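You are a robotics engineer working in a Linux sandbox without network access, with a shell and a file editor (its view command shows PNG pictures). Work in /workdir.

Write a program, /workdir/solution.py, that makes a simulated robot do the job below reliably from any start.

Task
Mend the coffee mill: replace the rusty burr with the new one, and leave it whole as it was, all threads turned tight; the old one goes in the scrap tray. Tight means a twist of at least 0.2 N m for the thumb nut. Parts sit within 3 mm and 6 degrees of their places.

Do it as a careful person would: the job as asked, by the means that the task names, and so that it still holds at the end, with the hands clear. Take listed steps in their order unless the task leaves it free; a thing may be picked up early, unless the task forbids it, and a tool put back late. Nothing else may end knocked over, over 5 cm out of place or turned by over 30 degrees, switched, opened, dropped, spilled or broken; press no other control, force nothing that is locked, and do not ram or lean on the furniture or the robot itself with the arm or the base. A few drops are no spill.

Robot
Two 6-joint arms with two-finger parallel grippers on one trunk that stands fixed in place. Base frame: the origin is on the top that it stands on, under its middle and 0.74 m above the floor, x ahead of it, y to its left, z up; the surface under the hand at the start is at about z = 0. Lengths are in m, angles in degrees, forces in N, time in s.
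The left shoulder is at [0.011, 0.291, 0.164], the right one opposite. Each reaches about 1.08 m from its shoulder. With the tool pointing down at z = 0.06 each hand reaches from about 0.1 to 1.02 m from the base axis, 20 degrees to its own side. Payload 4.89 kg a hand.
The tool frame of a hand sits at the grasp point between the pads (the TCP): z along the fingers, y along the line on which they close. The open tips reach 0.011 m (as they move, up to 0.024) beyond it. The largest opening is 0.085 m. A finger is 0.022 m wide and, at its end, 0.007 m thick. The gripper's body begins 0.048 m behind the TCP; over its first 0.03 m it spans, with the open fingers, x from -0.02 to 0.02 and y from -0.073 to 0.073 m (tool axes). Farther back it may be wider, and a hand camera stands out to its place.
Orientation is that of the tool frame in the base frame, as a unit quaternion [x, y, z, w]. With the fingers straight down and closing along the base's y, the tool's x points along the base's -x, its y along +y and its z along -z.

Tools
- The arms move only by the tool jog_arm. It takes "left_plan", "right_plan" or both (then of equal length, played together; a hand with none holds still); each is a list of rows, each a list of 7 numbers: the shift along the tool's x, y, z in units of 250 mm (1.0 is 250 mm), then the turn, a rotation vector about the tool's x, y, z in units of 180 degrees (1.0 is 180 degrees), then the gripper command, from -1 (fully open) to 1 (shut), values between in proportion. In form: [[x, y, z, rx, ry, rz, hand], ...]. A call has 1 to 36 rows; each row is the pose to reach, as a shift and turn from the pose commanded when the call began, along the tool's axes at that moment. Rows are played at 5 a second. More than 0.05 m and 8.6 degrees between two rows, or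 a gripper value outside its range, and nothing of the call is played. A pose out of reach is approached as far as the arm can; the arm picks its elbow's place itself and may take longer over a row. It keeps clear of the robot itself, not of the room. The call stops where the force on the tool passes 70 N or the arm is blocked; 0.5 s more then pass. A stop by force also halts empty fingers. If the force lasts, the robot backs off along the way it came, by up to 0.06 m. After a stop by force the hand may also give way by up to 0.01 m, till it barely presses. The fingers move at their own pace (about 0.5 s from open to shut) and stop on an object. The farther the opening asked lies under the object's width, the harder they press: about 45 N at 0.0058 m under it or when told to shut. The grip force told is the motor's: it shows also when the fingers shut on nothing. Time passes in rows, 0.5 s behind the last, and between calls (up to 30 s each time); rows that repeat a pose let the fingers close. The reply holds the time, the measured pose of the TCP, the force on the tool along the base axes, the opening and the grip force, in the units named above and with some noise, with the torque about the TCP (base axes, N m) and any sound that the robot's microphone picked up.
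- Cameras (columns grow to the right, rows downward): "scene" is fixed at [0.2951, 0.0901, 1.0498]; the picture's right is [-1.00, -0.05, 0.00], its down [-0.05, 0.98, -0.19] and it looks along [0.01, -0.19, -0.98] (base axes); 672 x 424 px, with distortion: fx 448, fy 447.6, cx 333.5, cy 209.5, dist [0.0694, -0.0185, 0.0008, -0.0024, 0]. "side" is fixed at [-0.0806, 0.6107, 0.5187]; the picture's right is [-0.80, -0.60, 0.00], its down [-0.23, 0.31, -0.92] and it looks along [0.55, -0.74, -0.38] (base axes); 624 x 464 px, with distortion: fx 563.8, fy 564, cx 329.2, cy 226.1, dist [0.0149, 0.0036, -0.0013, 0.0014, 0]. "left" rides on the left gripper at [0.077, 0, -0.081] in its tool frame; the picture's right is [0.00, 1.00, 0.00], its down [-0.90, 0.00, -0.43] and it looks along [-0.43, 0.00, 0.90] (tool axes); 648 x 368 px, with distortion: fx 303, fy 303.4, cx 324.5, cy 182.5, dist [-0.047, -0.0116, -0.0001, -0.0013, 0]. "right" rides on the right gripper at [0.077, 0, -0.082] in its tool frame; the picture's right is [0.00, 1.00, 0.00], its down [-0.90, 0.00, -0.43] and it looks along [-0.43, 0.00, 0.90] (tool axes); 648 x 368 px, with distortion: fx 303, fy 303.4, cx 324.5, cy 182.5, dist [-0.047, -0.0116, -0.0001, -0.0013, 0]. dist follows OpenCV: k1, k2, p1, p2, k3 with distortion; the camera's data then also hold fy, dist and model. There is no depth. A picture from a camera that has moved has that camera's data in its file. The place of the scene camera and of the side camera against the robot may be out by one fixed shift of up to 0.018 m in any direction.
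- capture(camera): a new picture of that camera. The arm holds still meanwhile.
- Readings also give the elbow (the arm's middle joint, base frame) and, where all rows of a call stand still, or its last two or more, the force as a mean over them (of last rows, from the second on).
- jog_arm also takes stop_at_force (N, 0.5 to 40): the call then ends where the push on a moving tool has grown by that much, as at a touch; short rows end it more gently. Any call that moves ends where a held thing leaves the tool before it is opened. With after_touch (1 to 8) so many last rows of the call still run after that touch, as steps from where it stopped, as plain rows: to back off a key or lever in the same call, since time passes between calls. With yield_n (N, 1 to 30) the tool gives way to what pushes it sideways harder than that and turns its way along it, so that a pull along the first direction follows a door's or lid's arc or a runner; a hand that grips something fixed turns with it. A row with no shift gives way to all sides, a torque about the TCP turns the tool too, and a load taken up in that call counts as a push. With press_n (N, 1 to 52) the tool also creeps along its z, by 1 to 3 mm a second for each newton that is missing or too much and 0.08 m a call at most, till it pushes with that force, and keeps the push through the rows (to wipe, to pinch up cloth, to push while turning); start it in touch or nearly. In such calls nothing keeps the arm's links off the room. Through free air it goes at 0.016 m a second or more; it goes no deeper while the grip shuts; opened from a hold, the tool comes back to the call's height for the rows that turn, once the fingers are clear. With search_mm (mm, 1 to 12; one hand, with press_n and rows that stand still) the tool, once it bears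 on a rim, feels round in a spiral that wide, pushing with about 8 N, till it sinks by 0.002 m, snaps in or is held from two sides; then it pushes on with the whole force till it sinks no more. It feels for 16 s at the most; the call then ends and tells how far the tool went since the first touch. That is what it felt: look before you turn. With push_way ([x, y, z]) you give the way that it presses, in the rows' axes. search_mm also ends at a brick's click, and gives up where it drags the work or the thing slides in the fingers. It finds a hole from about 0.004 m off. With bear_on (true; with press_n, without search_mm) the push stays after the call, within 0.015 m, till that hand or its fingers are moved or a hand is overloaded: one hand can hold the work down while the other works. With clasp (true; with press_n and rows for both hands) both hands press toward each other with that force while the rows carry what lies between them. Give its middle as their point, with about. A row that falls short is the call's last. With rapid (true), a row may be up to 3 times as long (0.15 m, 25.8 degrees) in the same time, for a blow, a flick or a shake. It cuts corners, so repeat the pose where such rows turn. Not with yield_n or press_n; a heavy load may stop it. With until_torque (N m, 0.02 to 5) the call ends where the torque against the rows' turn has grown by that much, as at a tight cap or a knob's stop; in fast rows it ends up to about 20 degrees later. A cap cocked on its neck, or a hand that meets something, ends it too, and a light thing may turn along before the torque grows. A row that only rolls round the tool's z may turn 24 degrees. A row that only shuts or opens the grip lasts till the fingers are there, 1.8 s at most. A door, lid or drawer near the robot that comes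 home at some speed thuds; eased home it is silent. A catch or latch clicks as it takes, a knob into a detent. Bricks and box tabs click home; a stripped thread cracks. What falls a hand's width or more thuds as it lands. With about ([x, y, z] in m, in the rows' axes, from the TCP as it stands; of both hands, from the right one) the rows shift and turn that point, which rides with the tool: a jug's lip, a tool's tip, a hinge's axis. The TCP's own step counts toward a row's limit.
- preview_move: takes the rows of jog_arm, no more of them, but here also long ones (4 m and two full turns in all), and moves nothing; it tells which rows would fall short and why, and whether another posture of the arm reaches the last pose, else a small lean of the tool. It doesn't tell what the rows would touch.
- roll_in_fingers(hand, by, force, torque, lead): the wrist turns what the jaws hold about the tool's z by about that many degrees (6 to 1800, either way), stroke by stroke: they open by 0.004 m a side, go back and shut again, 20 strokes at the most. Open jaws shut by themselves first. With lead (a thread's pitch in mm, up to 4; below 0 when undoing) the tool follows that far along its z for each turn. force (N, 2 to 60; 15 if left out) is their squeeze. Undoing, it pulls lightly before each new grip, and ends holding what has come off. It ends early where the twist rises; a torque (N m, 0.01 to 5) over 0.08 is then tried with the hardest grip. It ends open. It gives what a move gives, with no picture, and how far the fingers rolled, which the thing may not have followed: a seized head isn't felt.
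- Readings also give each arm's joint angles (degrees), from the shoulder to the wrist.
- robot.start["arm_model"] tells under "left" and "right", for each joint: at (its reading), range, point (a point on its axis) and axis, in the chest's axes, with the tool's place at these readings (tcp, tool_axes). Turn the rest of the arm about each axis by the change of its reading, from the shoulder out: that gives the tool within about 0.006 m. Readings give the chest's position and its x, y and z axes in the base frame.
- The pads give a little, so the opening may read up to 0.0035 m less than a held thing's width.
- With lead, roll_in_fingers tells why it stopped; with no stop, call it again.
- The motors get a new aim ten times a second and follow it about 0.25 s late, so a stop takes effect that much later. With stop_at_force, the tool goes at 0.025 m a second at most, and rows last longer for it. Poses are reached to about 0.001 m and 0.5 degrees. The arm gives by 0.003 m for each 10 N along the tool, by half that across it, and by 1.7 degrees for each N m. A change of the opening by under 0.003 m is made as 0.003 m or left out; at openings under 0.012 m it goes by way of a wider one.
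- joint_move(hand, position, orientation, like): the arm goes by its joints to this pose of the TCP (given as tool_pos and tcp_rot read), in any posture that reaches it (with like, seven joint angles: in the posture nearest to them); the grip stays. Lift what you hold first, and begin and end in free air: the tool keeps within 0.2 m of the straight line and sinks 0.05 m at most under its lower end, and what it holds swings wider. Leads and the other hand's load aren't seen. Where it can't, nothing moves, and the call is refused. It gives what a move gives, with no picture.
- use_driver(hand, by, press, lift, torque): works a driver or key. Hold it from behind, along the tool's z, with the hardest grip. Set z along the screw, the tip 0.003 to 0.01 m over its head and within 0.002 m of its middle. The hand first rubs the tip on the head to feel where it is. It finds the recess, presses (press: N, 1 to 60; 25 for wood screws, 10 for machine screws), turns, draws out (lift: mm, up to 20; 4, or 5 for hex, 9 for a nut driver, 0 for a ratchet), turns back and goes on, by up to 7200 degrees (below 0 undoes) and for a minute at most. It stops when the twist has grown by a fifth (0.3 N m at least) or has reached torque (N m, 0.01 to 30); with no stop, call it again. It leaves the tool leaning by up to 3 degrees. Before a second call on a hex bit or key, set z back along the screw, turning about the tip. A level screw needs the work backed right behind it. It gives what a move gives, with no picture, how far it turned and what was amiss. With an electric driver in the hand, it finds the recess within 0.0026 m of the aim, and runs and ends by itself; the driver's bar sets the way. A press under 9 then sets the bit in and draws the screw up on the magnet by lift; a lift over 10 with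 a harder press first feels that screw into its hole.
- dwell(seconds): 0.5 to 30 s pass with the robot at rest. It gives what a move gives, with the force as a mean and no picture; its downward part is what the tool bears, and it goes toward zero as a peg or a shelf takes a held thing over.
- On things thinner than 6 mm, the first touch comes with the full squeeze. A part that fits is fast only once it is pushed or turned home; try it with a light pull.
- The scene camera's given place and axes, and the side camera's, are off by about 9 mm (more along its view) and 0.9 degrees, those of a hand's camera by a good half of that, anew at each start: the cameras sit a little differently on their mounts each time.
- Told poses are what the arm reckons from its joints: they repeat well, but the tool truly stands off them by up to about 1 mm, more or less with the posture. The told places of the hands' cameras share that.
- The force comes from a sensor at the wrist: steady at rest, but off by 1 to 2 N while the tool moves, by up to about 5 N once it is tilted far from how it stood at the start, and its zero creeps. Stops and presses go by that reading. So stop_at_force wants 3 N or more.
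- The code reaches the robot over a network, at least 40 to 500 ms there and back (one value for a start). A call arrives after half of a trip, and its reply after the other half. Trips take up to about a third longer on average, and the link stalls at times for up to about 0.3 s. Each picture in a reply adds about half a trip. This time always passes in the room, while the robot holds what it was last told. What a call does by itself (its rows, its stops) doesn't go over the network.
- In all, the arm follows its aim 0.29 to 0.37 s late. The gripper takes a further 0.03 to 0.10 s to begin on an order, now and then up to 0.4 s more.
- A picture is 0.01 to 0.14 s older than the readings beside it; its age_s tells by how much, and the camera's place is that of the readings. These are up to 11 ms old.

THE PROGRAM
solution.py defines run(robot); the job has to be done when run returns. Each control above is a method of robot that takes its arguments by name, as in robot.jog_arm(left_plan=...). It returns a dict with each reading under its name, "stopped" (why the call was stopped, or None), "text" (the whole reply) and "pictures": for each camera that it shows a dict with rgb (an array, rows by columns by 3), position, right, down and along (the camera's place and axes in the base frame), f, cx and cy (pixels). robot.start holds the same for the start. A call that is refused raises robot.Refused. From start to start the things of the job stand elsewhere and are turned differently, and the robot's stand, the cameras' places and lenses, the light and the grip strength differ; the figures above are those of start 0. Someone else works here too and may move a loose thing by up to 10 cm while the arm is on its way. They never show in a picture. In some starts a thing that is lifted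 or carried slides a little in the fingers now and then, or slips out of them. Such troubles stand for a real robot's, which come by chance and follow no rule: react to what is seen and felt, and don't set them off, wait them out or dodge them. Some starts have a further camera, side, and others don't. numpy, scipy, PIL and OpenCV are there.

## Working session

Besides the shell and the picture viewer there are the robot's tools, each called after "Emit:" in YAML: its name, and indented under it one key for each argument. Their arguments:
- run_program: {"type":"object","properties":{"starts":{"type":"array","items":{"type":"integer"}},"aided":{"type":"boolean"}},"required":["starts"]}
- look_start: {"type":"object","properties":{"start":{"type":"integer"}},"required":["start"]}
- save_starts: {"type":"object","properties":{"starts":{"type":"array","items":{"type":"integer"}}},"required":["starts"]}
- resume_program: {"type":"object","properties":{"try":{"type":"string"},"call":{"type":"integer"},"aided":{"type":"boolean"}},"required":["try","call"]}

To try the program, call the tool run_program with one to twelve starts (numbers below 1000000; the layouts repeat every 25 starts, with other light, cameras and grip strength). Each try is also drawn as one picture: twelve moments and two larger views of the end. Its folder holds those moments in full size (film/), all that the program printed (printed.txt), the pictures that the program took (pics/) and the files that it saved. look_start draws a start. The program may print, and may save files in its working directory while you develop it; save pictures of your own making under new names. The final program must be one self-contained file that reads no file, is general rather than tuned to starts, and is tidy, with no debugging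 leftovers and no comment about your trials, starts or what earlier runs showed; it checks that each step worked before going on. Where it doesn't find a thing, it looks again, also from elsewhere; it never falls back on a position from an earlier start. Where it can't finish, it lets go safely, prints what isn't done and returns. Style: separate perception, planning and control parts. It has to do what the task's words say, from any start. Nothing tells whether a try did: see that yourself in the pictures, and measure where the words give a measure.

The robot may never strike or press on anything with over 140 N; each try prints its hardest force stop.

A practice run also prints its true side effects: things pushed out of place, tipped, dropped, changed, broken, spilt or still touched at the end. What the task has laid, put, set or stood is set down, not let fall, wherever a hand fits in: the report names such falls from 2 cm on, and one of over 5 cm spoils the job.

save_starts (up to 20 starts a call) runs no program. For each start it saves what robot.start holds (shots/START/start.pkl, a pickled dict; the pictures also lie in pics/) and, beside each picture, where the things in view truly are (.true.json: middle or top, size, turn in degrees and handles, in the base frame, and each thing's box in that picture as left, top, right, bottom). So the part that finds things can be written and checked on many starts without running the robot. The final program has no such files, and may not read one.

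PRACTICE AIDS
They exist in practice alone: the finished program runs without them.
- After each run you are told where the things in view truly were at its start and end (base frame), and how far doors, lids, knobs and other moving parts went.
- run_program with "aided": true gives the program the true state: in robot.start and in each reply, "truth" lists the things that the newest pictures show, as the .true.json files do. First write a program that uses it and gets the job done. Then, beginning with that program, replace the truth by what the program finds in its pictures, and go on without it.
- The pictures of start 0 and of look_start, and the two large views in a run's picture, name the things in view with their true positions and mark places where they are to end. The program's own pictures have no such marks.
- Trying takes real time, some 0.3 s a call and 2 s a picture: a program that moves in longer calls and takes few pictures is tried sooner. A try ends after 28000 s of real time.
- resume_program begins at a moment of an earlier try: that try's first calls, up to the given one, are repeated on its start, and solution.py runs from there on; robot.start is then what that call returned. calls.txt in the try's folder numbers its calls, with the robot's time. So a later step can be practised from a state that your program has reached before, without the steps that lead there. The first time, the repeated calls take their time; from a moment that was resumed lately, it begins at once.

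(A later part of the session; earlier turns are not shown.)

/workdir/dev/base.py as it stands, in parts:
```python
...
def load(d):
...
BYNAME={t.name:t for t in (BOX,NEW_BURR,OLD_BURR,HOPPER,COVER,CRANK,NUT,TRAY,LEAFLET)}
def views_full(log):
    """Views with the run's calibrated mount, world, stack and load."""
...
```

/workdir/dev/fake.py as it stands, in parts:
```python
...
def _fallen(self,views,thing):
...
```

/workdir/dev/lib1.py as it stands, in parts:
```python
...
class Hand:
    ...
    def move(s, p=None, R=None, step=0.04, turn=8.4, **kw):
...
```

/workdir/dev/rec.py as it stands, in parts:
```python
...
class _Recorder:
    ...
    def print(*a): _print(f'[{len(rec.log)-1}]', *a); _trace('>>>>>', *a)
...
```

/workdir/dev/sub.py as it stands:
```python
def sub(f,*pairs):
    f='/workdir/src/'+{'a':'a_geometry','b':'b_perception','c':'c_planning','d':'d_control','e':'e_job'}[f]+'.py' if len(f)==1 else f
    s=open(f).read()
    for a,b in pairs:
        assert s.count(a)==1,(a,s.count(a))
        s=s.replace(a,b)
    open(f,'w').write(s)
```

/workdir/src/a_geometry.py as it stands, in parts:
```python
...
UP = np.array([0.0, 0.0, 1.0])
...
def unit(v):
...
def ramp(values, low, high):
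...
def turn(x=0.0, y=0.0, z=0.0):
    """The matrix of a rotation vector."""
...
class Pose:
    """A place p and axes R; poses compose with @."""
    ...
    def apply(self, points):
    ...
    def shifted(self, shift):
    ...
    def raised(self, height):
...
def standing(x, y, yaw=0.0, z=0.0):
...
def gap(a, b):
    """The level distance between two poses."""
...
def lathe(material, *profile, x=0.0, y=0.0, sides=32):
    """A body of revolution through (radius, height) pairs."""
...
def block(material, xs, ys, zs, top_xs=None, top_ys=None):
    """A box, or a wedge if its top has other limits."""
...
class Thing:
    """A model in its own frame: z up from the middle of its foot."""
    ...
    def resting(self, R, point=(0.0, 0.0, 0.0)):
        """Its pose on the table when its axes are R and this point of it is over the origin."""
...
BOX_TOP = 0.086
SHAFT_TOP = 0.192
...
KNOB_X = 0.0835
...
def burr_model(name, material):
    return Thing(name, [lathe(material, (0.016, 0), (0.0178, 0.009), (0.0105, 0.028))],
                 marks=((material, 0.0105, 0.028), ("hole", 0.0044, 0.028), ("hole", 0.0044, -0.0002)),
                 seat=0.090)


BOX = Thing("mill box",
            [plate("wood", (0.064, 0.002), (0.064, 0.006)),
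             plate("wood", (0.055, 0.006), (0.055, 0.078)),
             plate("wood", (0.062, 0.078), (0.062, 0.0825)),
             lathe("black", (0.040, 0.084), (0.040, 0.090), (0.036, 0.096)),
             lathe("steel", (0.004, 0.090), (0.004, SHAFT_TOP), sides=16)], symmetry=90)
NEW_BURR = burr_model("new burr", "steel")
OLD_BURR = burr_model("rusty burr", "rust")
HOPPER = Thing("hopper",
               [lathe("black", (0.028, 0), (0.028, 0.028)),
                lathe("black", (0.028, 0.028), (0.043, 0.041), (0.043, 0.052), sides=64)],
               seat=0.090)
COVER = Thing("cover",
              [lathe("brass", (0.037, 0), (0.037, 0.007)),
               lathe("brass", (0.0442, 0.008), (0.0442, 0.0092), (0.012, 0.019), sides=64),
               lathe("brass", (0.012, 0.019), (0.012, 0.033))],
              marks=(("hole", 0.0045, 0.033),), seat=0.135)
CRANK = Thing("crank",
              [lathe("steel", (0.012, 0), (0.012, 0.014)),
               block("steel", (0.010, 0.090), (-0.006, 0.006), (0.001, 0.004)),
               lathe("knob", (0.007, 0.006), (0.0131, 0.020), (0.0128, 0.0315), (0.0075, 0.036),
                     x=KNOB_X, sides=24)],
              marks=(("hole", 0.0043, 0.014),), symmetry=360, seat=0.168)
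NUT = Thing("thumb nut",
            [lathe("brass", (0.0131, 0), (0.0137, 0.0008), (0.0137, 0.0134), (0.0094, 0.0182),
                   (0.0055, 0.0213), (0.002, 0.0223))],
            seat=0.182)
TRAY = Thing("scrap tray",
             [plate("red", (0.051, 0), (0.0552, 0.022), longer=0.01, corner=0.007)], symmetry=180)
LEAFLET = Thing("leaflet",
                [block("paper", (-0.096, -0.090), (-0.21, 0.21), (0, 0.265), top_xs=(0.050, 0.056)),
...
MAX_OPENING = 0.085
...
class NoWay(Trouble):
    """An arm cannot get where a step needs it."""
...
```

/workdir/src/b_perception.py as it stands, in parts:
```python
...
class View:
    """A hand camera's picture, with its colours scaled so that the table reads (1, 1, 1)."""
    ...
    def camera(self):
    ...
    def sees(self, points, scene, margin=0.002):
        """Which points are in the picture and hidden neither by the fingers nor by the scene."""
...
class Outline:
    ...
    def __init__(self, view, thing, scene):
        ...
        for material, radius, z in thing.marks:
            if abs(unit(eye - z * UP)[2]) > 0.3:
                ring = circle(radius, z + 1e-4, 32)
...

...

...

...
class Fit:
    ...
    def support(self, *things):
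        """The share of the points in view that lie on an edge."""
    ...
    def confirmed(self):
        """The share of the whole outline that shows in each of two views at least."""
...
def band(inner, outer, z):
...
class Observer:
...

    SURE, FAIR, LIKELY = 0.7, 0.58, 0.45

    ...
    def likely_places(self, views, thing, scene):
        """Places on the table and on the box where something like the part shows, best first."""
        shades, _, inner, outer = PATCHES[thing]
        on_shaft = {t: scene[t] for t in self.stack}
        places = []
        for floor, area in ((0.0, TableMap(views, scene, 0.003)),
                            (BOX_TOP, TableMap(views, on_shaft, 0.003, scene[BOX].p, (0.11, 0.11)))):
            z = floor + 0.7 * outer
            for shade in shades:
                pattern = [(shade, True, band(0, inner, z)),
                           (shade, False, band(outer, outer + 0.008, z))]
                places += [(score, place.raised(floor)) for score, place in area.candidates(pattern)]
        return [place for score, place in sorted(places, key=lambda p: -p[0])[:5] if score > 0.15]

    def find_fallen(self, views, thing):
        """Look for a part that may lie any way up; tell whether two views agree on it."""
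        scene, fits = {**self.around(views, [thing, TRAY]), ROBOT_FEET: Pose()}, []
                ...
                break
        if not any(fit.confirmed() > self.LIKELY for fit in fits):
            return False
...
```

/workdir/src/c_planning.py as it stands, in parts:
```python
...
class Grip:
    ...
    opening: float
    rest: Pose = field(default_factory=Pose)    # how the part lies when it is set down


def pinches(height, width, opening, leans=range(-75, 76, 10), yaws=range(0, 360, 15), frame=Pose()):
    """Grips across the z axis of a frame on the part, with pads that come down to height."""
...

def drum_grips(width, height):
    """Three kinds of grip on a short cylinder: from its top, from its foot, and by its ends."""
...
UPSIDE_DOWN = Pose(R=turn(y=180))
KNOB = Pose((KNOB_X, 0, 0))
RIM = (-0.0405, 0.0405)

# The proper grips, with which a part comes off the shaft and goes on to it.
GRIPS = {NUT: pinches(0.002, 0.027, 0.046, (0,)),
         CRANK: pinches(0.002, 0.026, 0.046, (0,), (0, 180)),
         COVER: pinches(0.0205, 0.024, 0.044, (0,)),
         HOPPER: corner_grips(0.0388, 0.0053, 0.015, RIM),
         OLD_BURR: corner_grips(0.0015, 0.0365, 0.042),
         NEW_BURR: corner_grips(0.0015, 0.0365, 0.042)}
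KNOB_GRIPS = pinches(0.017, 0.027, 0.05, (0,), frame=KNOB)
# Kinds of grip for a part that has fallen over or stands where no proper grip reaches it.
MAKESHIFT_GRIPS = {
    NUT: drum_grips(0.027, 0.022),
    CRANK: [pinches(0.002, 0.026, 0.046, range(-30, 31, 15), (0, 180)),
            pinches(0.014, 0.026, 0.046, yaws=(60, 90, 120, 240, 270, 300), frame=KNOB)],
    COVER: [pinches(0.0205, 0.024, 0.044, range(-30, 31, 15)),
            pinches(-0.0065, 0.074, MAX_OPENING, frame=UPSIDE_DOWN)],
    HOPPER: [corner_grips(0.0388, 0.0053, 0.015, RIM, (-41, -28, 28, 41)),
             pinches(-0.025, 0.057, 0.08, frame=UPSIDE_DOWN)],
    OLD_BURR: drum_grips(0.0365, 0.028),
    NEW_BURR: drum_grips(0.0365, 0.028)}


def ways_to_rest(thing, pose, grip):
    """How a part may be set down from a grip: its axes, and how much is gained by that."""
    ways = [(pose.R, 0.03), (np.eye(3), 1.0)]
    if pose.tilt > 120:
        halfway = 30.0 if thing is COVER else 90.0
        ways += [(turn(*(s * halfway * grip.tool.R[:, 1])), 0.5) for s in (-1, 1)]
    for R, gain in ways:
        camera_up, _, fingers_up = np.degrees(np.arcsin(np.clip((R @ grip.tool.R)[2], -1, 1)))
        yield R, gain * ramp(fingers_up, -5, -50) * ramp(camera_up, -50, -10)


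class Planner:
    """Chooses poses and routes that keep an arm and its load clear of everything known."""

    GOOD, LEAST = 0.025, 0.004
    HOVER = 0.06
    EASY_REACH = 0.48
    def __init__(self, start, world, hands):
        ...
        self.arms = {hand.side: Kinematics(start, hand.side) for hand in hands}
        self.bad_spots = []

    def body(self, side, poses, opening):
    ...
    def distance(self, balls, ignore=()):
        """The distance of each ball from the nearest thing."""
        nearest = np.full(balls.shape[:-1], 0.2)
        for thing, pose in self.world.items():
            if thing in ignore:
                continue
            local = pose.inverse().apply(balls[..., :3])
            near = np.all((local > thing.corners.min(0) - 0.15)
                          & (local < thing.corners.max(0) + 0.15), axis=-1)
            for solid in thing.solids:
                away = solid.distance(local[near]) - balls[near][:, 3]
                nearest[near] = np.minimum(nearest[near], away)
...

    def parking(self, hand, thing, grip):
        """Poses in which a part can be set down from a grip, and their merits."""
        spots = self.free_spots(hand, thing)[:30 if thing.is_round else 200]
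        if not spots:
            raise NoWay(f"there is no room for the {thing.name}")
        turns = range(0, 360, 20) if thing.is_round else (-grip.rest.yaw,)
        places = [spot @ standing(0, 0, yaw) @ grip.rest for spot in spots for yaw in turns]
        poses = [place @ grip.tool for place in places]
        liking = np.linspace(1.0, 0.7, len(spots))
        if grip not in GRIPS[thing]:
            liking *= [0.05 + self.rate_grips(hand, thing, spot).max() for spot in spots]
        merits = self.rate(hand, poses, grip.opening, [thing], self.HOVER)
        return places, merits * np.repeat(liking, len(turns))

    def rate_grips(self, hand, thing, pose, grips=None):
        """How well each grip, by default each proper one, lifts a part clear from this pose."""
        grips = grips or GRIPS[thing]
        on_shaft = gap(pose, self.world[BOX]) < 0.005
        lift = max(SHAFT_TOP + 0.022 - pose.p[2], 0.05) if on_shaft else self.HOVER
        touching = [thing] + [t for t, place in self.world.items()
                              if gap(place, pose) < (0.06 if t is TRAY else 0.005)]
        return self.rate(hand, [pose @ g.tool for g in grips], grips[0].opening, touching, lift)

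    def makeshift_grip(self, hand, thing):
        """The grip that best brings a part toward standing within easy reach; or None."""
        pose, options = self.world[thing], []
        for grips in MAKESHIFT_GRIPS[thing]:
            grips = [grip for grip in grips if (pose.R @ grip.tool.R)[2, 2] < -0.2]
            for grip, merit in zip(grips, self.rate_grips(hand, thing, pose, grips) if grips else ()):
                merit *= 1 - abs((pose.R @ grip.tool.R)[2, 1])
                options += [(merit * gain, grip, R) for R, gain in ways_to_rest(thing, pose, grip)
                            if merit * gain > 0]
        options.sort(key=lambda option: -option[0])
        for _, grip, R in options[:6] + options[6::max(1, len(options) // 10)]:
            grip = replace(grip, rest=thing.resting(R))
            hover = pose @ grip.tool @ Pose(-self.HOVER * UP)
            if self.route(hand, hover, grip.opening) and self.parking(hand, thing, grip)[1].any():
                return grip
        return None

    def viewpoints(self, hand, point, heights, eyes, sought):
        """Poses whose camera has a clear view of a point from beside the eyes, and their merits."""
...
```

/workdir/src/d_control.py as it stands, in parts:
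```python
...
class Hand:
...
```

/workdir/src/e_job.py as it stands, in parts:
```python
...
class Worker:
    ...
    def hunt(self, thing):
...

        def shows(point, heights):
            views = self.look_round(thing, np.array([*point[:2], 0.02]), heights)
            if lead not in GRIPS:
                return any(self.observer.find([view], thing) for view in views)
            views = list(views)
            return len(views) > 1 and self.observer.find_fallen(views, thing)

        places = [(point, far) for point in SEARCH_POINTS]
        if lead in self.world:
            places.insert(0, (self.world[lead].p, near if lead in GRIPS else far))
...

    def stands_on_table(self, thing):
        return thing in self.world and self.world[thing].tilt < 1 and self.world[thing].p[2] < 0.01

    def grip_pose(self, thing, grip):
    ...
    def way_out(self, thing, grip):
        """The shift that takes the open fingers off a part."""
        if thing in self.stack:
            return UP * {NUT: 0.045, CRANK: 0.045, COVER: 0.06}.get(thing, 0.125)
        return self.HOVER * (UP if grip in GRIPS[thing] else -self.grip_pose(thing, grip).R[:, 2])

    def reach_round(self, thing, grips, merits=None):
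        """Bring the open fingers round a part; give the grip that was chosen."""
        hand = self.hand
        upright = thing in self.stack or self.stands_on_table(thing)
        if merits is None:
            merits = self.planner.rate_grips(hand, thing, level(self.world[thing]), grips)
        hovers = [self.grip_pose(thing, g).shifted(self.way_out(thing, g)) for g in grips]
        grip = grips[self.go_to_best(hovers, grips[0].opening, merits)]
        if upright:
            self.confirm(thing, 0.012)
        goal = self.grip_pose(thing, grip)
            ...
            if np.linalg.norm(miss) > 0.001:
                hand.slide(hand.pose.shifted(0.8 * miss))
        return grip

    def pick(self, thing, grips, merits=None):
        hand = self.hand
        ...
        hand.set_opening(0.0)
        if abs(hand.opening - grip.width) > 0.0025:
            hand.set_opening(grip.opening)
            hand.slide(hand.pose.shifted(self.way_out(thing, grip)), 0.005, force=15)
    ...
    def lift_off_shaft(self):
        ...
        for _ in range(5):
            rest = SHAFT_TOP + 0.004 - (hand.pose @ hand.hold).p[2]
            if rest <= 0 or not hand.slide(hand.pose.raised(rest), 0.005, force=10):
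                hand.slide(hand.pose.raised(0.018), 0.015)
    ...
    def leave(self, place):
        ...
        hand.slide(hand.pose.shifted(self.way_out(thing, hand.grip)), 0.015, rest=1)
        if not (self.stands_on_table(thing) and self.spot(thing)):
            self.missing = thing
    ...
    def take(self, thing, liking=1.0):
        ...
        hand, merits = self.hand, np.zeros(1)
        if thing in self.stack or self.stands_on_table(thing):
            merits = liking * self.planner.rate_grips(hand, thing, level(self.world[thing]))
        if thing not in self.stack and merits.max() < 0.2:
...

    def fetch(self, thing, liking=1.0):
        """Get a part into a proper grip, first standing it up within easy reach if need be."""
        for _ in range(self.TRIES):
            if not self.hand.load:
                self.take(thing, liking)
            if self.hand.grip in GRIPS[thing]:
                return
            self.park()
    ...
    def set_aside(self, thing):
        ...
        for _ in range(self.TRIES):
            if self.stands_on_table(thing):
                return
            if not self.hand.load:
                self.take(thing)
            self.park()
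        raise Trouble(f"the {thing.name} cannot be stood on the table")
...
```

View /tmp/m.png

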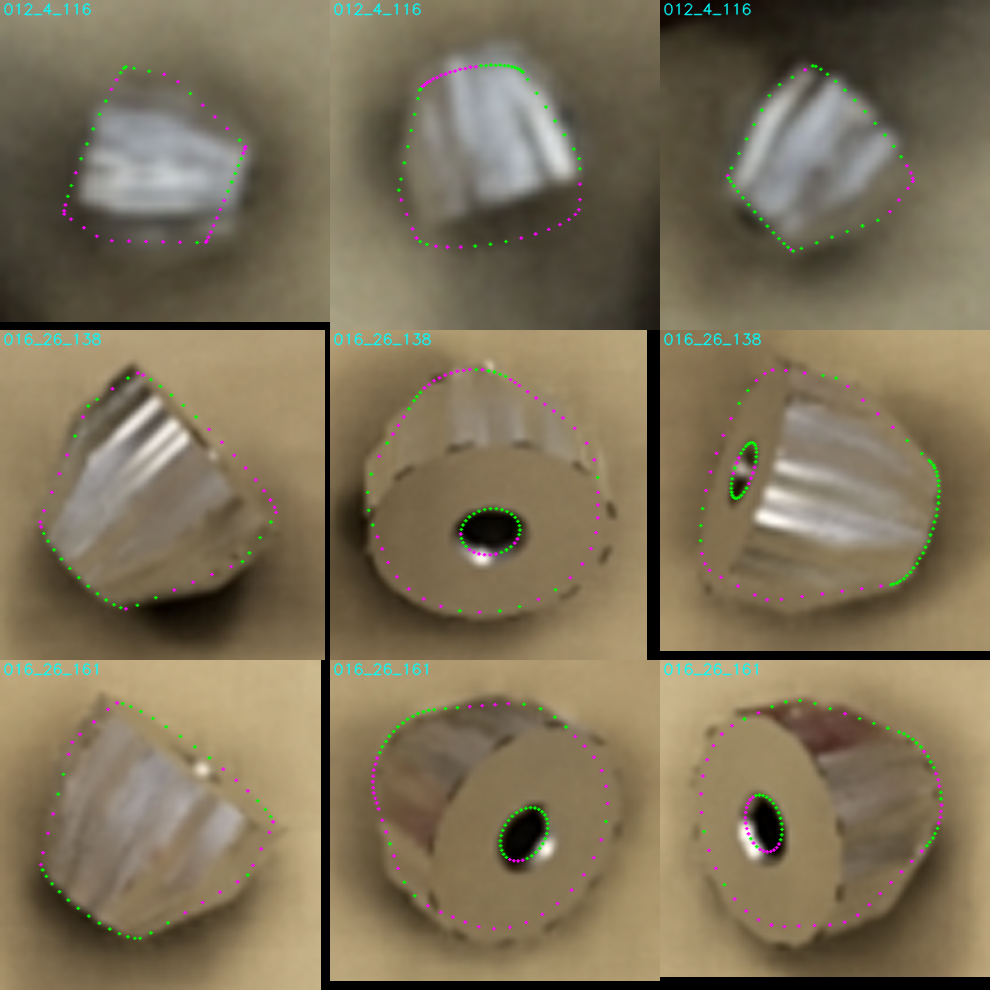

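```bash
cd /workdir && cat > dev/p4.py <<'E'
exec(open('/workdir/dev/base.py').read())
import re
if not os.path.exists('/tmp/burrviews.pkl'):
    S=[]
    for d in sorted(os.listdir('runs')):
        if d[:3] not in ('015','017'): continue
        V=views_full(load(d))
        for th in (NEW_BURR,OLD_BURR):
            c=[v for v in V.values() if th in v.now and v.now[th].p[2]<0.01 and v.now[th].ttilt<2 and th in v.world and v.call>14 and v.sees(v.now[th].apply(th.corners),{t:p for t,p in {**v.world,**v.load}.items() if t not in (th,TRAY)}).mean()>0.6]
            c.sort(key=lambda v:np.linalg.norm(v.camera.p-v.now[th].p))
            for v in c[:2]+c[4:5]+c[-1:]:
                S.append((d,v.call,th.name,v.picture,(v.tool.p,v.tool.R),(v.mount.p,v.mount.R),v.fingers.solids[0].corners[:,1].max()*-2,(v.now[th].p,v.now[th].R),{t.name:(p.p,p.R) for t,p in {**v.world,**v.load}.items() if t is not th}))
    pickle.dump(S,open('/tmp/burrviews.pkl','wb'))
S=pickle.load(open('/tmp/burrviews.pkl','rb'))
def test(profile,foot):
    for name,mat in (('new burr','steel'),('rusty burr','rust')):
        th=Thing(name,[lathe(mat,*profile)],marks=((mat,profile[-1][0],0.028),('hole',0.0044,0.028),('hole',0.0044,-0.0002))); R=[]
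        for d,c,n,p,t,m,op,P,W in S:
            if n!=name: continue
            v=View(p,Pose(*t),Pose(*m),op); P=Pose(*P); f=settle([v],{th:P.shifted((0.002,-0.002,0))},{BYNAME[k]:Pose(*w) for k,w in W.items()})
            e=f.poses[th].p-P.p; u=unit((P.p-v.camera.p)*[1,1,0]); R.append((np.linalg.norm(v.camera.p-P.p),f.support(),np.linalg.norm(e)*1e3,e@u*1e3))
        R=np.array(R)
        for lo,hi in ((0,0.14),(0.14,0.22),(0.22,1)):
            r=R[(R[:,0]>lo)&(R[:,0]<=hi)]
            if len(r): print(' ',name,hi,len(r),'support %.2f min %.2f err %.2f max %.1f bias %.2f'%(r[:,1].mean(),r[:,1].min(),r[:,2].mean(),r[:,2].max(),r[:,3].mean()))
for pr in (((0.016,0),(0.0178,0.009),(0.0105,0.028)),((0.018,0),(0.0178,0.009),(0.0105,0.028)),((0.018,0),(0.0175,0.009),(0.0145,0.019),(0.0105,0.028))):
    print(pr); test(pr,0)
E
timeout 570 python3 dev/p4.py
```

```text
((0.016, 0), (0.0178, 0.009), (0.0105, 0.028))
  new burr 0.14 19 support 0.66 min 0.58 err 1.37 max 2.5 bias -0.55
  new burr 0.22 31 support 0.71 min 0.60 err 1.29 max 2.7 bias -0.60
  new burr 1 46 support 0.78 min 0.59 err 1.53 max 3.2 bias 0.72
  rusty burr 0.22 29 support 0.96 min 0.83 err 1.29 max 2.5 bias -0.23
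  rusty burr 1 63 support 0.76 min 0.08 err 1.83 max 12.4 bias 0.44
((0.018, 0), (0.0178, 0.009), (0.0105, 0.028))
  new burr 0.14 19 support 0.67 min 0.58 err 1.37 max 2.5 bias -0.55
  new burr 0.22 31 support 0.71 min 0.60 err 1.29 max 2.7 bias -0.60
  new burr 1 46 support 0.81 min 0.55 err 1.52 max 3.2 bias 0.72
  rusty burr 0.22 29 support 0.96 min 0.83 err 1.29 max 2.5 bias -0.23
  rusty burr 1 63 support 0.76 min 0.08 err 1.83 max 12.4 bias 0.44
((0.018, 0), (0.0175, 0.009), (0.0145, 0.019), (0.0105, 0.028))
  new burr 0.14 19 support 0.65 min 0.53 err 1.38 max 2.5 bias -0.56
  new burr 0.22 31 support 0.70 min 0.59 err 1.29 max 2.7 bias -0.60
  new burr 1 46 support 0.80 min 0.54 err 1.52 max 3.0 bias 0.71
  rusty burr 0.22 29 support 0.95 min 0.84 err 1.29 max 2.5 bias -0.23
  rusty burr 1 63 support 0.77 min 0.12 err 1.83 max 12.2 bias 0.44
```

```bash
cd /workdir && cat dev/fake.py dev/dbg.py
```

```text
"""Offline stand-in for the robot: kinematics, crude contacts, true-state perception."""
exec(open('/workdir/dev/base.py').read())
import traceback
run=_run
_blank=np.zeros((368,648,3),np.float32)
def _vinit(self,picture,tool,mount,opening):
    self.picture,self.tool,self.mount,self.load,self.fingers,self.colour=picture,tool,mount,{},finger_model(opening),_blank
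View.__init__=_vinit
def visible(views,thing,share=0.3):
    T=F.true
    if thing not in T: return False
    pts=T[thing].apply(thing.corners[::3])
    comp=F.company(thing)
    return any(v.sees(pts,{**{t:p for t,p in T.items() if t not in comp and t is not TRAY},**v.load},0).mean()>share for v in views)
def _find(self,views,thing,least=0.45):
    comp=self.company(thing); lead=comp[0]
    if lead not in F.true or F.true[lead].tilt>5: return False
    if not any(visible(views,t,0.3 if least<0.6 else 0.5) for t in comp if t not in (OLD_BURR,NEW_BURR) or t is lead): return False
    e=F.rng.normal(0,0.0005,3)*[1,1,0]
    for t in comp:
        if t in F.true: self.world[t]=level(F.true[t]).shifted(e)
    return True
def _fallen(self,views,thing):
    if sum(visible([v],thing,0.5) for v in views)<2: return False
    self.world[thing]=F.true[thing]; return True
def _onshaft(self,views,thing):
    if thing in F.stack: self.stack.append(thing); self.world[thing]=F.true[thing]; return True
    return False
Observer.find=_find; Observer.find_fallen=_fallen; Observer.find_on_shaft=_onshaft
Observer.sight_mill=lambda s,v: F.true[BOX] if gap(F.true[BOX],s.world[BOX])<0.02 else None
Observer.calibrate=lambda s,v,si: v[0].mount
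Observer.find_load=lambda s,v: F.hold
_rr=Worker.grip_pose
def _gp(self,thing,grip): F.aim=(thing,grip); return _rr(self,thing,grip)
Worker.grip_pose=_gp
def rest_pose(thing,rng,mode=None):
    opts={NEW_BURR:(0,90,90,90,180),OLD_BURR:(0,90,90,90,180),NUT:(0,90,90),HOPPER:(0,180,75),COVER:(0,143),CRANK:(0,)}[thing]
    tilt=rng.choice(opts) if mode is None else mode
    R=turn(z=rng.uniform(0,360))@(turn(y=float(tilt)) if thing is not CRANK else turn(x=float(rng.choice((0,95,-95)))))
    return thing.resting(R,thing.corners.mean(0))
class Fake:
    class Refused(Exception): pass
    def __init__(s,no,seed,pmove,pdrop):
        s.start=pickle.load(open(f'/workdir/shots/{no}/start.pkl','rb')); s.rng=np.random.default_rng(seed); s.pmove,s.pdrop=pmove,pdrop
        T=start_truth(no); s.true={t:standing(*T[t].p[:2],T[t].yaw) for t in (BOX,NEW_BURR,TRAY,LEAFLET)}
        for t in STACK: s.true[t]=s.true[BOX].raised(t.seat)
        s.stack=list(STACK); s.pose={k:toolpose(s.start,k) for k in ('left','right')}; s.w=0.085; s.held=s.hold=None; s.aim=None
        s.kin={k:Kinematics(s.start,k) for k in s.pose}; s.mount=s.pose['left'].inverse()@camera_pose(s.start['pictures']['left'])
        s.calls=s.rows=s.pics=0; s.drag=1; s.twist=0; s.events=[]; s.threaded=True; s.least=(1,'')
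    def company(s,t): return [BOX,*s.stack] if t is BOX or t in s.stack else [t]
    def free(s,poses,room=0.01):
        for t,P in poses.items():
            pts=P.apply(np.vstack([so.points for so in t.solids]))
            if pts[:,0].min()<0.03 or any(np.linalg.norm(pts[:,:2]-k.base[:2],axis=1).min()<0.1 for k in s.kin.values()) or np.linalg.norm(pts[:,:2],axis=1).min()<0.08: return False
            for u,Q in s.true.items():
                if u not in poses and min(so.distance(Q.inverse().apply(pts)).min() for so in u.solids)<room: return False
        return True
    def capture(s,camera):
        s.pics+=1
        if s.aim and s.rng.random()<s.pmove:
            t=s.aim[0] if not s.held else s.rng.choice([BOX,TRAY])
            if t in s.true and s.pose['left'].p[2]-(s.true[t].p[2] if not s.held else 0.17)>0.06 and s.true[t].tilt<1 and not (t is OLD_BURR and t not in s.stack):
                for _ in range(20):
                    a=s.rng.uniform(0,6.28); d=s.rng.uniform(0.04,0.1)
                    P=moved({u:s.true[u] for u in s.company(t)},d*np.cos(a),d*np.sin(a),0,s.rng.uniform(-25,25))
                    if s.free(P,0.015): s.true.update(P); s.events.append(f'move {s.company(t)[0].name} {np.round(P[t].p[:2],2)}'); break
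        c=s.pose[camera]@s.mount
        return {'pictures':{camera:dict(s.start['pictures'][camera],position=c.p,right=c.R[:,0],down=c.R[:,1],along=c.R[:,2])}}
    def support(s,P):
        t=s.held
        if gap(P,s.true[BOX])<0.004 and P.tilt<6: return t.seat+(THREAD_LENGTH if t is NUT else 0)
        return TRAY_FLOOR if gap(P,s.true[TRAY])<0.05 else 0.
    def jog_arm(s,left_plan=None,right_plan=None,**o):
        side='left' if left_plan else 'right'; plan=np.array(left_plan or right_plan); P0=s.pose[side]; stopped=None; s.calls+=1
        assert 1<=len(plan)<=36
        prev=Pose()
        for r in plan:
            st=Pose(r[:3]*0.25,turn(*(r[3:6]*180))); d=prev.inverse()@st; rv=rotation_vector(d.R); prev=st
            if np.linalg.norm(d.p)>0.05 or np.linalg.norm(rv)>(24 if np.linalg.norm(rv[:2])<0.01 else 8.6): raise s.Refused(f'row too long {d.p} {rv}')
        path=[]
        for r in plan:
            s.rows+=1; old=s.pose[side]; P=P0@Pose(r[:3]*0.25,turn(*(r[3:6]*180)))
            if side=='left':
                ask=(1-r[6])/2*0.085
                if s.held and ask>s.w+0.0005:
                    t=s.held; Q=old@s.hold
                    if not (t is NUT and s.threaded):
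                        low=Q.apply(t.corners)[:,2].min()-s.support(Q)
                        if low>0.004: s.events.append(f'!!LETFALL {t.name} {low:.3f}')
                        if Q.tilt<25: Q=standing(*Q.p[:2],Q.yaw,s.support(level(Q)))
                        s.true[t]=Q
                        if gap(Q,s.true[BOX])<0.004 and t not in s.stack: s.stack.append(t)
                    s.held=None; s.twist=0
                if not s.held:
                    w0=s.w; s.w=ask
                    if s.aim and s.aim[0] in s.true:
                        t,g=s.aim; Q=s.true[t]; want=P@g.tool.inverse()
                        if ask<g.width-1e-4<w0 and np.linalg.norm(want.p-Q.p)<0.005:
                            s.held,s.hold,s.w=t,P.inverse()@Q,g.width
                            if not (t is NUT and s.threaded):
                                del s.true[t]
                                if t in s.stack: s.stack.remove(t)
                if s.aim and s.aim[1] in KNOB_GRIPS and ask<0.028: s.true.update(moved({CRANK:s.true[CRANK]},0,0,0,-rotation_vector(old.R.T@P.R)[2]))
                if s.held is NUT and not s.threaded and 'until_torque' in o and gap(old@s.hold,s.true[BOX])<0.003:
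                    s.threaded=True; s.stack.append(NUT); s.true[NUT]=s.true[BOX].raised(NUT.seat+THREAD_LENGTH)
                if s.held is NUT and s.threaded:
                    a=-rotation_vector(old.R.T@P.R)[2]; z=s.true[NUT].p[2]+a/360*THREAD_PITCH
                    if z<NUT.seat:
                        if s.true[NUT].p[2]>NUT.seat+1e-6: s.true.update(moved({CRANK:s.true[CRANK]},0,0,0,-s.rng.uniform(3,7)*s.drag)); s.drag=0.1
                        z=NUT.seat; s.twist+=0.08
                        if 'until_torque' in o: stopped='torque'
                    s.true[NUT]=s.true[BOX].raised(min(z,NUT.seat+THREAD_LENGTH+1e-4))
                    if 'stop_at_force' in o and P.p[2]>P0.p[2]+0.002:
                        if s.true[NUT].p[2]>NUT.seat+THREAD_LENGTH: s.threaded=False; s.hold=P0.inverse()@s.true.pop(NUT); s.stack.remove(NUT)
                        else: stopped='force'; P=old
                elif s.held:
                    Q=P@s.hold; low=Q.apply(s.held.corners)[:,2].min()-s.support(Q)
                    if low<-0.0005:
                        if 'stop_at_force' not in o and low<-0.003: s.events.append(f'!!RAM {s.held.name} {low:.3f}')
                        if P.p[2]<old.p[2]-1e-5: P=P.raised(-low); stopped='force'
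                    elif low>0.01 and np.linalg.norm(P.p-old.p)>0.003 and s.rng.random()<s.pdrop:
                        t=s.held; s.held=None; s.w=0; stopped='left'
                        if gap(Q,s.true[BOX])<0.003 and Q.p[2]<SHAFT_TOP+0.01:
                            s.true[t]=Pose(s.true[BOX].p+UP*(t.seat+(THREAD_LENGTH+1e-4)*(t is NUT)),turn(z=Q.yaw)); s.stack.append(t); s.threaded|=t is NUT
                        else:
                            for k in range(300):
                                R=rest_pose(t,s.rng).shifted(np.r_[Q.p[:2]+s.rng.normal(0,0.02+k*0.001,2),0])
                                if s.free({t:R},0.002): break
                            s.true[t]=R
                        s.events.append(f'drop {t.name} {np.round(s.true[t].p,2)} t{s.true[t].tilt:.0f}')
            s.pose[side]=P; path.append(P)
            if stopped: break
        if side=='left':
            J,links=s.kin[side].solve(path)
            if s.kin[side].slack(J).min()<-0.5: s.events.append('!!LIMIT '+where())
            pl=s.job.planner; keep=pl.world; pl.world=s.true
            _,links,gr,tips=pl.body(side,path,s.w); ign=s.company(s.aim[0])+[s.aim[0]] if s.aim else []
            if s.held: ign=ign+[BOX,*s.stack,TRAY]
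            d=min(pl.distance(links[:,5:]).min(),pl.distance(gr,ign).min(),pl.distance(tips,ign+[TRAY]*(OLD_BURR in ign)).min()+0.002,(gr[...,2]-gr[...,3]).min()); pl.world=keep
            if d<s.least[0]: s.least=(round(float(d),4),where())
        r={'stopped':stopped,'text':'','time':0}
        for k,P in s.pose.items():
            r.update({k+'_tool_pos':P.p+s.rng.normal(0,0.0003,3),k+'_tcp_rot':Rotation.from_matrix(P.R).as_quat(),k+'_gripper_width':s.w if k=='left' else 0.085,k+'_wrist_force':[0,0,0],k+'_ft_torque':[0,0,s.twist],k+'_joint angles':s.kin[k].solve([P])[0][0]})
        return r
def where(): return '/'.join(f.name for f in traceback.extract_stack() if 'e_job' in f.filename and f.name not in('attempt','run'))
_ri=Worker.__init__
def _init(self,robot): _ri(self,robot); robot.job=self
Worker.__init__=_init
_at=Worker.attempt
def _attempt(self,*a):
    try: return _at(self,*a)
    except Trouble as e:
        F.failure=e; F.where='/'.join(f.name for f in traceback.extract_tb(e.__traceback__) if 'src' in f.filename)
        if HALT: raise SystemError
        raise
Worker.attempt=_attempt
HALT=False
def trial(no,seed=0,pmove=0,pdrop=0,quiet=False):
    global F,print
    F=Fake(no,seed,pmove,pdrop); F.failure=None; t=time.time()
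    print=lambda *a: F.events.append(' '.join(a).replace('Trying again: ','~')[:70])
    try: run(F)
    except SystemError: pass
    finally: print=_print
    ok=F.failure is None and F.stack==[NEW_BURR,HOPPER,COVER,CRANK,NUT]
    bad=not ok or any('!!' in e for e in F.events) or F.least[0]<0.001
    if bad or not quiet:
        print(no,seed,'OK' if ok else f'FAIL {F.failure} @{getattr(F,"where","")}','calls',F.calls,'pics',F.pics,'rows',F.rows,f'{time.time()-t:.0f}s','least',F.least, [e for e in F.events if bad or not e.startswith(('~','The mill'))][-8:],flush=True)
    return ok
if __name__=='__main__':
    a=sys.argv[1:]; nos=eval(a[0]); res=[trial(n,sd+100*n,float(a[2]) if len(a)>2 else 0,float(a[3]) if len(a)>3 else 0,len(a)>4) for sd in eval(a[1] if len(a)>1 else '[0]') for n in nos]
    print(sum(res),'of',len(res))
__name__='x'
exec(open('/workdir/dev/fake.py').read())
HALT=True
def state():
    j=F.job; print({t.name:(np.round(p.p,3).tolist(),round(p.yaw),round(p.tilt)) for t,p in F.true.items() if t not in F.stack}); h=j.hand
    print('hand',np.round(h.pose.p,3),np.round(split_axes(h.pose.R)[0]),np.round(split_axes(h.pose.R)[1]),h.load and h.load.name,np.round(j.planner.arms['left'].solve([h.pose])[0][0]))
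def parts(hand,poses,opening,touching=()):
    out=[]; m=np.min
    def spy(a,axis=None):
        if isinstance(a,list) and len(a)==9: out.append(np.array(a))
        return m(a,axis=axis)
    np.min=spy
    try: r,J=F.job.planner.check(hand,poses,opening,touching)
    finally: np.min=m
    return out[0].T,J
```

```bash
cd /workdir && cp -r src src_v2 && cat > /tmp/s.py <<'E'
exec(open('/workdir/dev/sub.py').read())
sub('a',("""    return Thing(name, [lathe(material, (0.016, 0), (0.0178, 0.009), (0.0105, 0.028))],
                 marks=((material, 0.0105, 0.028), ("hole", 0.0044, 0.028), ("hole", 0.0044, -0.0002)),
                 seat=0.090)
""","""    return Thing(name, [lathe(material, (0.018, 0), (0.0178, 0.009), (0.0105, 0.028))],
                 marks=((material, 0.0105, 0.028), ("hole", 0.0044, 0.028),
                        (material, 0.018, -0.0002), ("hole", 0.0044, -0.0002)),
                 seat=0.090)
"""),
("""LEAFLET = Thing(""","""TRAY_WALLS = [wall for s in (-1, 1)
              for wall in (block("red", (s * 0.059, s * 0.065), (-0.055, 0.055), (0, 0.022)),
                           block("red", (-0.065, 0.065), (s * 0.049, s * 0.055), (0, 0.022)))]
LEAFLET = Thing("""))
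sub('b',("if abs(unit(eye - z * UP)[2]) > 0.3:","if np.sign(z) * unit(eye - z * UP)[2] > 0.3:"),
('''        """Places on the table and on the box where something like the part shows, best first."""
        shades, _, inner, outer = PATCHES[thing]
        on_shaft = {t: scene[t] for t in self.stack}
        places = []
        for floor, area in ((0.0, TableMap(views, scene, 0.003)),
                            (BOX_TOP, TableMap(views, on_shaft, 0.003, scene[BOX].p, (0.11, 0.11)))):
            z = floor + 0.7 * outer
            for shade in shades:
                pattern = [(shade, True, band(0, inner, z)),
                           (shade, False, band(outer, outer + 0.008, z))]
                places += [(score, place.raised(floor)) for score, place in area.candidates(pattern)]
        return [place for score, place in sorted(places, key=lambda p: -p[0])[:5] if score > 0.15]

    def find_fallen(self, views, thing):
''','''        """Places on the table and on the mill where something like the part shows, best first."""
        shades, middle, inner, outer = PATCHES[thing]
        table = TableMap(views, scene, 0.003)
        mill = TableMap(views, {}, 0.003, scene[BOX].p, (0.11, 0.11))
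        floors = [0.0, BOX_TOP, BOX_TOP + 0.013] + [COVER.seat + 0.01] * (HOPPER in self.stack)
        options, places = [], []
        for floor, shade in itertools.product(floors, shades):
            z = floor + middle[2]
            pattern = [(shade, True, band(0, inner, z)), (shade, False, band(outer, outer + 0.008, z))]
            options += [(score, place.raised(floor))
                        for score, place in (mill if floor else table).candidates(pattern)]
        for score, place in sorted(options, key=lambda option: -option[0]):
            if score > 0.15 and all(np.linalg.norm(place.p - other.p) > 0.01 for other in places):
                places.append(place)
        return places[:6]

    def find_fallen(self, views, thing, least):
'''),
("if not any(fit.confirmed() > self.LIKELY for fit in fits):","if not any(fit.confirmed() > least for fit in fits):"),
("SURE, FAIR, LIKELY = 0.7, 0.58, 0.45","SURE, FAIR, LIKELY, FAINT = 0.7, 0.58, 0.45, 0.36"))

s=open('/workdir/src/c_planning.py').read()
a=s.index('def drum_grips'); b=s.index('class Planner')
s=s[:a]+'''KNOB = Pose((KNOB_X, 0, 0))
RIM = (-0.0405, 0.0405)
ALL_ROUND, FROM_ABOVE, FROM_BELOW = range(-175, 180, 10), range(-95, 96, 10), range(105, 256, 10)

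# The proper grips, with which a part comes off the shaft and goes on to it.
GRIPS = {NUT: pinches(0.002, 0.027, 0.046),
         CRANK: pinches(0.002, 0.026, 0.046, yaws=(0, 180)),
         COVER: pinches(0.0205, 0.024, 0.044),
         HOPPER: corner_grips(0.0388, 0.0053, 0.015, RIM),
         OLD_BURR: corner_grips(0.0015, 0.0365, 0.042),
         NEW_BURR: corner_grips(0.0015, 0.0365, 0.042)}
KNOB_GRIPS = pinches(0.017, 0.027, 0.05, frame=KNOB)
# Kinds of grip for a part that has fallen over or stands where no proper grip reaches it.
MAKESHIFT_GRIPS = {
    NUT: [pinches(0.002, 0.027, 0.041, ALL_ROUND)],
    CRANK: [pinches(0.002, 0.026, 0.04, range(-30, 31, 15), (0, 180)),
            pinches(-0.007, 0.014, 0.028, ALL_ROUND, (0, 180), Pose(0.007 * UP, turn(x=90))),
            pinches(0.015, 0.026, 0.04, FROM_ABOVE, (60, 90, 120, 240, 270, 300), KNOB)],
    COVER: [pinches(0.0205, 0.024, 0.04, FROM_ABOVE),
            pinches(-0.0065, 0.074, MAX_OPENING, range(-45, 46, 15), frame=Pose(R=turn(y=180)))],
    HOPPER: [corner_grips(0.0388, 0.0053, 0.017, RIM, (-54, -41, -28, 28, 41, 54)),
             pinches(0.002, 0.056, 0.072, range(85, 276, 10))],
    OLD_BURR: [pinches(0.001, 0.0365, 0.05, ALL_ROUND)],
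    NEW_BURR: [pinches(0.001, 0.0365, 0.05, ALL_ROUND)]}
# From what tilt a part drops back on its foot when it is let go, and its tilt on its side.
TILTS = {NUT: (30, 90), CRANK: (20, 100), COVER: (50, 145), HOPPER: (20, 70),
         OLD_BURR: (30, 110), NEW_BURR: (30, 110)}


def ease(R):
    """How well the hand fits over a level surface with the tool's axes R, from 0 to 1."""
    camera_up, skew, fingers_up = np.degrees(np.arcsin(np.clip(R[2], -1, 1)))
    return ramp(fingers_up, -10, -50) * ramp(camera_up, -55, -15) * ramp(abs(skew), 40, 0)


def rightings(thing, R, grips):
    """The grips that bring a part with axes R nearer to standing, each with what it gains."""
    safe, on_side = TILTS[thing]
    gains = {tilt: 1 - 0.4 * tilt / safe for tilt in range(0, safe + 1, 10)}
    if Pose(R=R).tilt > on_side + 25:
        gains[on_side] = 0.3
    options = []
    for grip in grips:
        rests = [(turn(*(s * tilt * grip.tool.R[:, 1])), gains[tilt]) for tilt in gains for s in (-1, 1)]
        merits = [gain * ease(rest @ grip.tool.R) for rest, gain in rests]
        rest = thing.resting(rests[np.argmax(merits)][0])
        options.append((max(merits) * ease(R @ grip.tool.R), replace(grip, rest=rest, play=0.15)))
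    return options


def makeshift_moves(thing, R):
    """Kinds of grip on a part with axes R that right it or at least move it, with their gains."""
    def shifts(grips, play):
        return [(0.01 * ease(R @ grip.tool.R), replace(grip, rest=thing.resting(R), play=play))
                for grip in grips]

    kinds = []
    for grips in MAKESHIFT_GRIPS[thing]:
        grips = [grip for grip in grips if ease(R @ grip.tool.R)]
        kinds.append(rightings(thing, R, grips) + shifts(grips, 0.15))
    width = np.ptp(thing.corners[:, 0])
    if width < 0.04:
        middle = Pose(PATCHES[thing][1], R.T)
        kinds.append(shifts(pinches(-0.007, width, width + 0.01, (-30, 0, 30), frame=middle), 0.35))
    return [[option for option in kind if option[0]] for kind in kinds if kind]


'''+s[b:]
a=s.index('    def parking'); b=s.index('    def viewpoints')
s=s[:a]+'''    def parking(self, hand, thing, grip):
        """Poses in which a part can be set down from a grip and taken up again, and their merits."""
        spots = self.free_spots(hand, thing)[:30 if thing.is_round else 200]
        if not spots:
            raise NoWay(f"there is no room for the {thing.name}")
        turns = range(0, 360, 20) if thing.is_round else (-grip.rest.yaw,)
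        places = [spot @ standing(0, 0, yaw) @ grip.rest for spot in spots for yaw in turns]

        def rate(g):
            return self.rate(hand, [place @ g.tool for place in places], g.opening, [thing], self.HOVER)

        merits, liking = rate(grip), np.linspace(1.0, 0.7, len(spots))
        if grip.rest.tilt > TILTS[thing][0] + 1:
            next_grip = max(sum(makeshift_moves(thing, grip.rest.R), []), key=lambda move: move[0])[1]
            merits *= 0.02 + rate(next_grip)
        elif grip not in GRIPS[thing]:
            liking *= [0.05 + self.rate_grips(hand, thing, spot).max() for spot in spots]
        return places, merits * np.repeat(liking, len(turns))

    def rate_grips(self, hand, thing, pose, grips=None):
        """How well each grip, by default each proper one, lifts a part clear from this pose."""
        grips = grips or GRIPS[thing]
        poses = [pose @ grip.tool for grip in grips]
        lift = max(SHAFT_TOP + 0.022 - pose.p[2], 0.05) if is_on_mill(pose) else self.HOVER
        touching = [thing] + [t for t, place in self.world.items()
                              if gap(place, pose) < (0.09 if t is TRAY else 0.005)]
        merits = self.rate(hand, poses, grips[0].opening, touching, lift)
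        for bad in self.failed_grips:
            merits *= [0.2 if gap(a, bad) < 0.02 and np.sum(a.R * bad.R) > 2.5 else 1 for a in poses]
        return merits

    def makeshift_grip(self, hand, thing):
        """The grip that best brings a part toward standing within easy reach; or None."""
        pose, options = self.world[thing], []
        for kind in makeshift_moves(thing, pose.R):
            gains, grips = zip(*kind)
            options += zip(gains * self.rate_grips(hand, thing, pose, grips), grips)
        grips = [grip for merit, grip in sorted(options, key=lambda option: -option[0]) if merit]
        for grip in grips[:6] + grips[6::max(1, len(grips) // 12)]:
            hover = pose @ grip.tool @ Pose(-self.HOVER * UP)
            if self.route(hand, hover, grip.opening) and self.parking(hand, thing, grip)[1].any():
                return grip
        return None

    def elbow_room(self, thing):
        """How far a part is from the nearest other thing."""
        points = self.world[thing].apply(thing.corners)
        return self.distance(np.insert(points, 3, 0.0, axis=-1), [thing]).min()

'''+s[b:]
open('/workdir/src/c_planning.py','w').write(s)
sub('c',("def pinches(height, width, opening, leans=range(-75, 76, 10), yaws","def pinches(height, width, opening, leans=(0,), yaws"),
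("ALL_ROUND, FROM_ABOVE, FROM_BELOW = range(-175, 180, 10), range(-95, 96, 10), range(105, 256, 10)","ALL_ROUND, FROM_ABOVE = range(-175, 180, 10), range(-95, 96, 10)"),
("""    rest: Pose = field(default_factory=Pose)    # how the part lies when it is set down
""","""    rest: Pose = field(default_factory=Pose)    # how the part lies when it is set down
    play: float = 0.0                           # by what share the width may turn out otherwise
"""),
("""        self.bad_spots = []
""","""        self.bad_spots, self.failed_grips = [], []
"""),
('''        """The distance of each ball from the nearest thing."""
        nearest = np.full(balls.shape[:-1], 0.2)
        for thing, pose in self.world.items():
            if thing in ignore:
                continue
''','''        """The distance of each ball from the nearest thing; the tray's walls always count."""
        nearest = np.full(balls.shape[:-1], 0.2)
        for thing, pose in self.world.items():
            if thing in ignore and thing is not TRAY:
                continue
'''),
("""            for solid in thing.solids:
                away =""","""            for solid in TRAY_WALLS if thing in ignore else thing.solids:
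                away ="""),
("""class Planner:""",'''def is_on_mill(pose):
    return pose.p[2] > BOX_TOP - 0.01


class Planner:'''))
sub('e',("""        def shows(point, heights):
            views = self.look_round(thing, np.array([*point[:2], 0.02]), heights)
            if lead not in GRIPS:
                return any(self.observer.find([view], thing) for view in views)
            views = list(views)
            return len(views) > 1 and self.observer.find_fallen(views, thing)

        places = [(point, far) for point in SEARCH_POINTS]
""","""        def shows(point, heights):
            views = self.look_round(thing, point + 0.02 * UP, np.add(heights, 0.6 * point[2]))
            if lead not in GRIPS:
                return any(self.observer.find([view], thing) for view in views)
            views, least = list(views), Observer.LIKELY if heights is near else Observer.FAINT
            return len(views) > 1 and self.observer.find_fallen(views, thing, least)

        places = [(standing(*point).p, far) for point in SEARCH_POINTS]
"""),
("""        upright = thing in self.stack or self.stands_on_table(thing)
        if merits is None:""","""        upright = self.is_upright(thing)
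        if merits is None:"""),
("""    def stands_on_table(self, thing):
        return thing in self.world and self.world[thing].tilt < 1 and self.world[thing].p[2] < 0.01
""","""    def is_upright(self, thing):
        return thing in self.stack or thing in self.world and self.world[thing].tilt < 1
"""),
("""        grip = grips[self.go_to_best(hovers, grips[0].opening, merits)]
""","""        grip = grips[self.go_to_best(hovers, grips[0].opening, merits)]
        self.planner.failed_grips.append(self.grip_pose(thing, grip))
"""),
("""                hand.slide(hand.pose.shifted(0.8 * miss))
        return grip
""","""                hand.slide(hand.pose.shifted(0.8 * miss))
        self.planner.failed_grips.pop()
        return grip
"""),
("""        if abs(hand.opening - grip.width) > 0.0025:
""","""        if abs(hand.opening - grip.width) > max(0.0025, grip.play * grip.width):
            self.planner.failed_grips.append(hand.pose)
"""),
("""        if thing in self.stack:
            self.stack.remove(thing)
            self.lift_off_shaft()
""","""        if thing in self.stack:
            self.stack.remove(thing)
        if is_on_mill(pose):
            self.lift_off_shaft()
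"""),
("            rest = SHAFT_TOP + 0.004 - (hand.pose @ hand.hold).p[2]\n","            rest = SHAFT_TOP + 0.004 - (hand.pose @ hand.hold).apply(hand.load.corners)[:, 2].min()\n"),
("if not (self.stands_on_table(thing) and self.spot(thing)):","if not (self.is_upright(thing) and self.spot(thing)):"),
("""        if thing in self.stack or self.stands_on_table(thing):
            merits = liking""","""        if self.is_upright(thing):
            merits = liking"""),
('''    def fetch(self, thing, liking=1.0):''','''    def free_and_take(self, thing, liking=1.0):
        """Pick a part up; if the hand cannot get at it, move its nearest neighbour away first."""
        try:
            self.take(thing, liking)
        except NoWay:
            gaps = {t: gap(self.world[t], self.world[thing]) for t in GRIPS.keys() - {thing, *self.stack}}
            if min(gaps.values(), default=1.0) > 0.15:
                raise
            self.take(min(gaps, key=gaps.get))
            self.park()
            self.take(thing, liking)

    def fetch(self, thing, liking=1.0):'''),
("""            if not self.hand.load:
                self.take(thing, liking)
            if self.hand.grip in GRIPS[thing]:
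""","""            if not self.hand.load:
                self.free_and_take(thing, liking)
            if self.hand.grip in GRIPS[thing]:
"""),
("""            if self.stands_on_table(thing):
                return
            if not self.hand.load:
                self.take(thing)
""","""            if self.is_upright(thing) and self.planner.elbow_room(thing) > 0.012:
                return
            if not self.hand.load:
                self.free_and_take(thing)
"""))
sub('/workdir/dev/fake.py',("def _fallen(self,views,thing):","def _fallen(self,views,thing,least):"),
("if Q.tilt<25: Q=","if Q.tilt<TILTS[t][0]+8: Q="),
("opts={NEW_BURR:(0,90,90,90,180),OLD_BURR:(0,90,90,90,180),NUT:(0,90,90),HOPPER:(0,180,75),COVER:(0,143),CRANK:(0,)}","opts={NEW_BURR:(0,90,118,118,180),OLD_BURR:(0,90,118,90,180),NUT:(0,90,90,135),HOPPER:(0,180,70,70),COVER:(0,144,144,180),CRANK:(0,)}"),
("(0,95,-95)","(0,102,-102)"))
E
python3 /tmp/s.py; grep -n "stands_on_table\|UPSIDE_DOWN" src/*.py; cat > /tmp/t.py <<'E'
exec(open('/workdir/dev/base.py').read())
for th,Rs in ((NEW_BURR,(0,90,118,180)),(NUT,(90,135)),(HOPPER,(0,70,160,180)),(COVER,(144,180)),(CRANK,(0,102,-102))):
    for t in Rs:
        R=turn(z=7)@(turn(y=t) if th is not CRANK else turn(x=t)); t0=time.time(); K=makeshift_moves(th,R); out=[]
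        for k in K:
            g,grip=max(k,key=lambda o:o[0]); a=np.degrees(np.arcsin(np.clip((R@grip.tool.R)[2],-1,1))); b=np.degrees(np.arcsin(np.clip((grip.rest.R@grip.tool.R)[2],-1,1)))
            out.append(f'[{len(k)} {g:.2f} cam {a[0]:.0f}->{b[0]:.0f} rest {grip.rest.tilt:.0f}]')
        print(th.name,t,*out,f'{time.time()-t0:.1f}s')
E
python3 /tmp/t.py
```

```text
new burr 0 [628 1.00 cam -15->-15 rest 0] [72 0.01 cam 0->0 rest 0] 0.1s
new burr 90 [218 0.53 cam 45->-15 rest 30] [72 0.01 cam -0->-0 rest 90] 0.0s
new burr 118 [264 0.21 cam -33->55 rest 30] [72 0.01 cam 0->0 rest 118] 0.0s
new burr 180 [650 0.20 cam -25->45 rest 110] [72 0.01 cam 0->0 rest 180] 0.1s
thumb nut 90 [218 0.53 cam 45->-15 rest 30] [72 0.01 cam -0->-0 rest 90] 0.0s
thumb nut 135 [426 0.30 cam 40->-5 rest 90] [72 0.01 cam 0->0 rest 135] 0.1s
hopper 0 [576 1.00 cam 28->28 rest 0] 0.0s
hopper 70 [120 0.70 cam 42->-18 rest 10] [71 0.22 cam 15->65 rest 20] 0.0s
hopper 160 [440 0.09 cam 55->-35 rest 70] 0.1s
hopper 180 [446 0.02 cam 65->-45 rest 70] 0.1s
cover 144 [78 0.16 cam 59->-35 rest 50] [153 0.01 cam -6->-6 rest 144] 0.0s
cover 180 [336 0.30 cam -0->35 rest 145] 0.0s
crank 0 [20 1.00 cam -15->-15 rest 0] [156 1.00 cam -15->-15 rest 0] 0.0s
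crank 102 [28 0.01 cam 5->5 rest 102] [73 0.26 cam -27->55 rest 20] 0.0s
crank -102 [28 0.01 cam -15->-15 rest 102] [73 0.26 cam -27->55 rest 20] 0.0s
```

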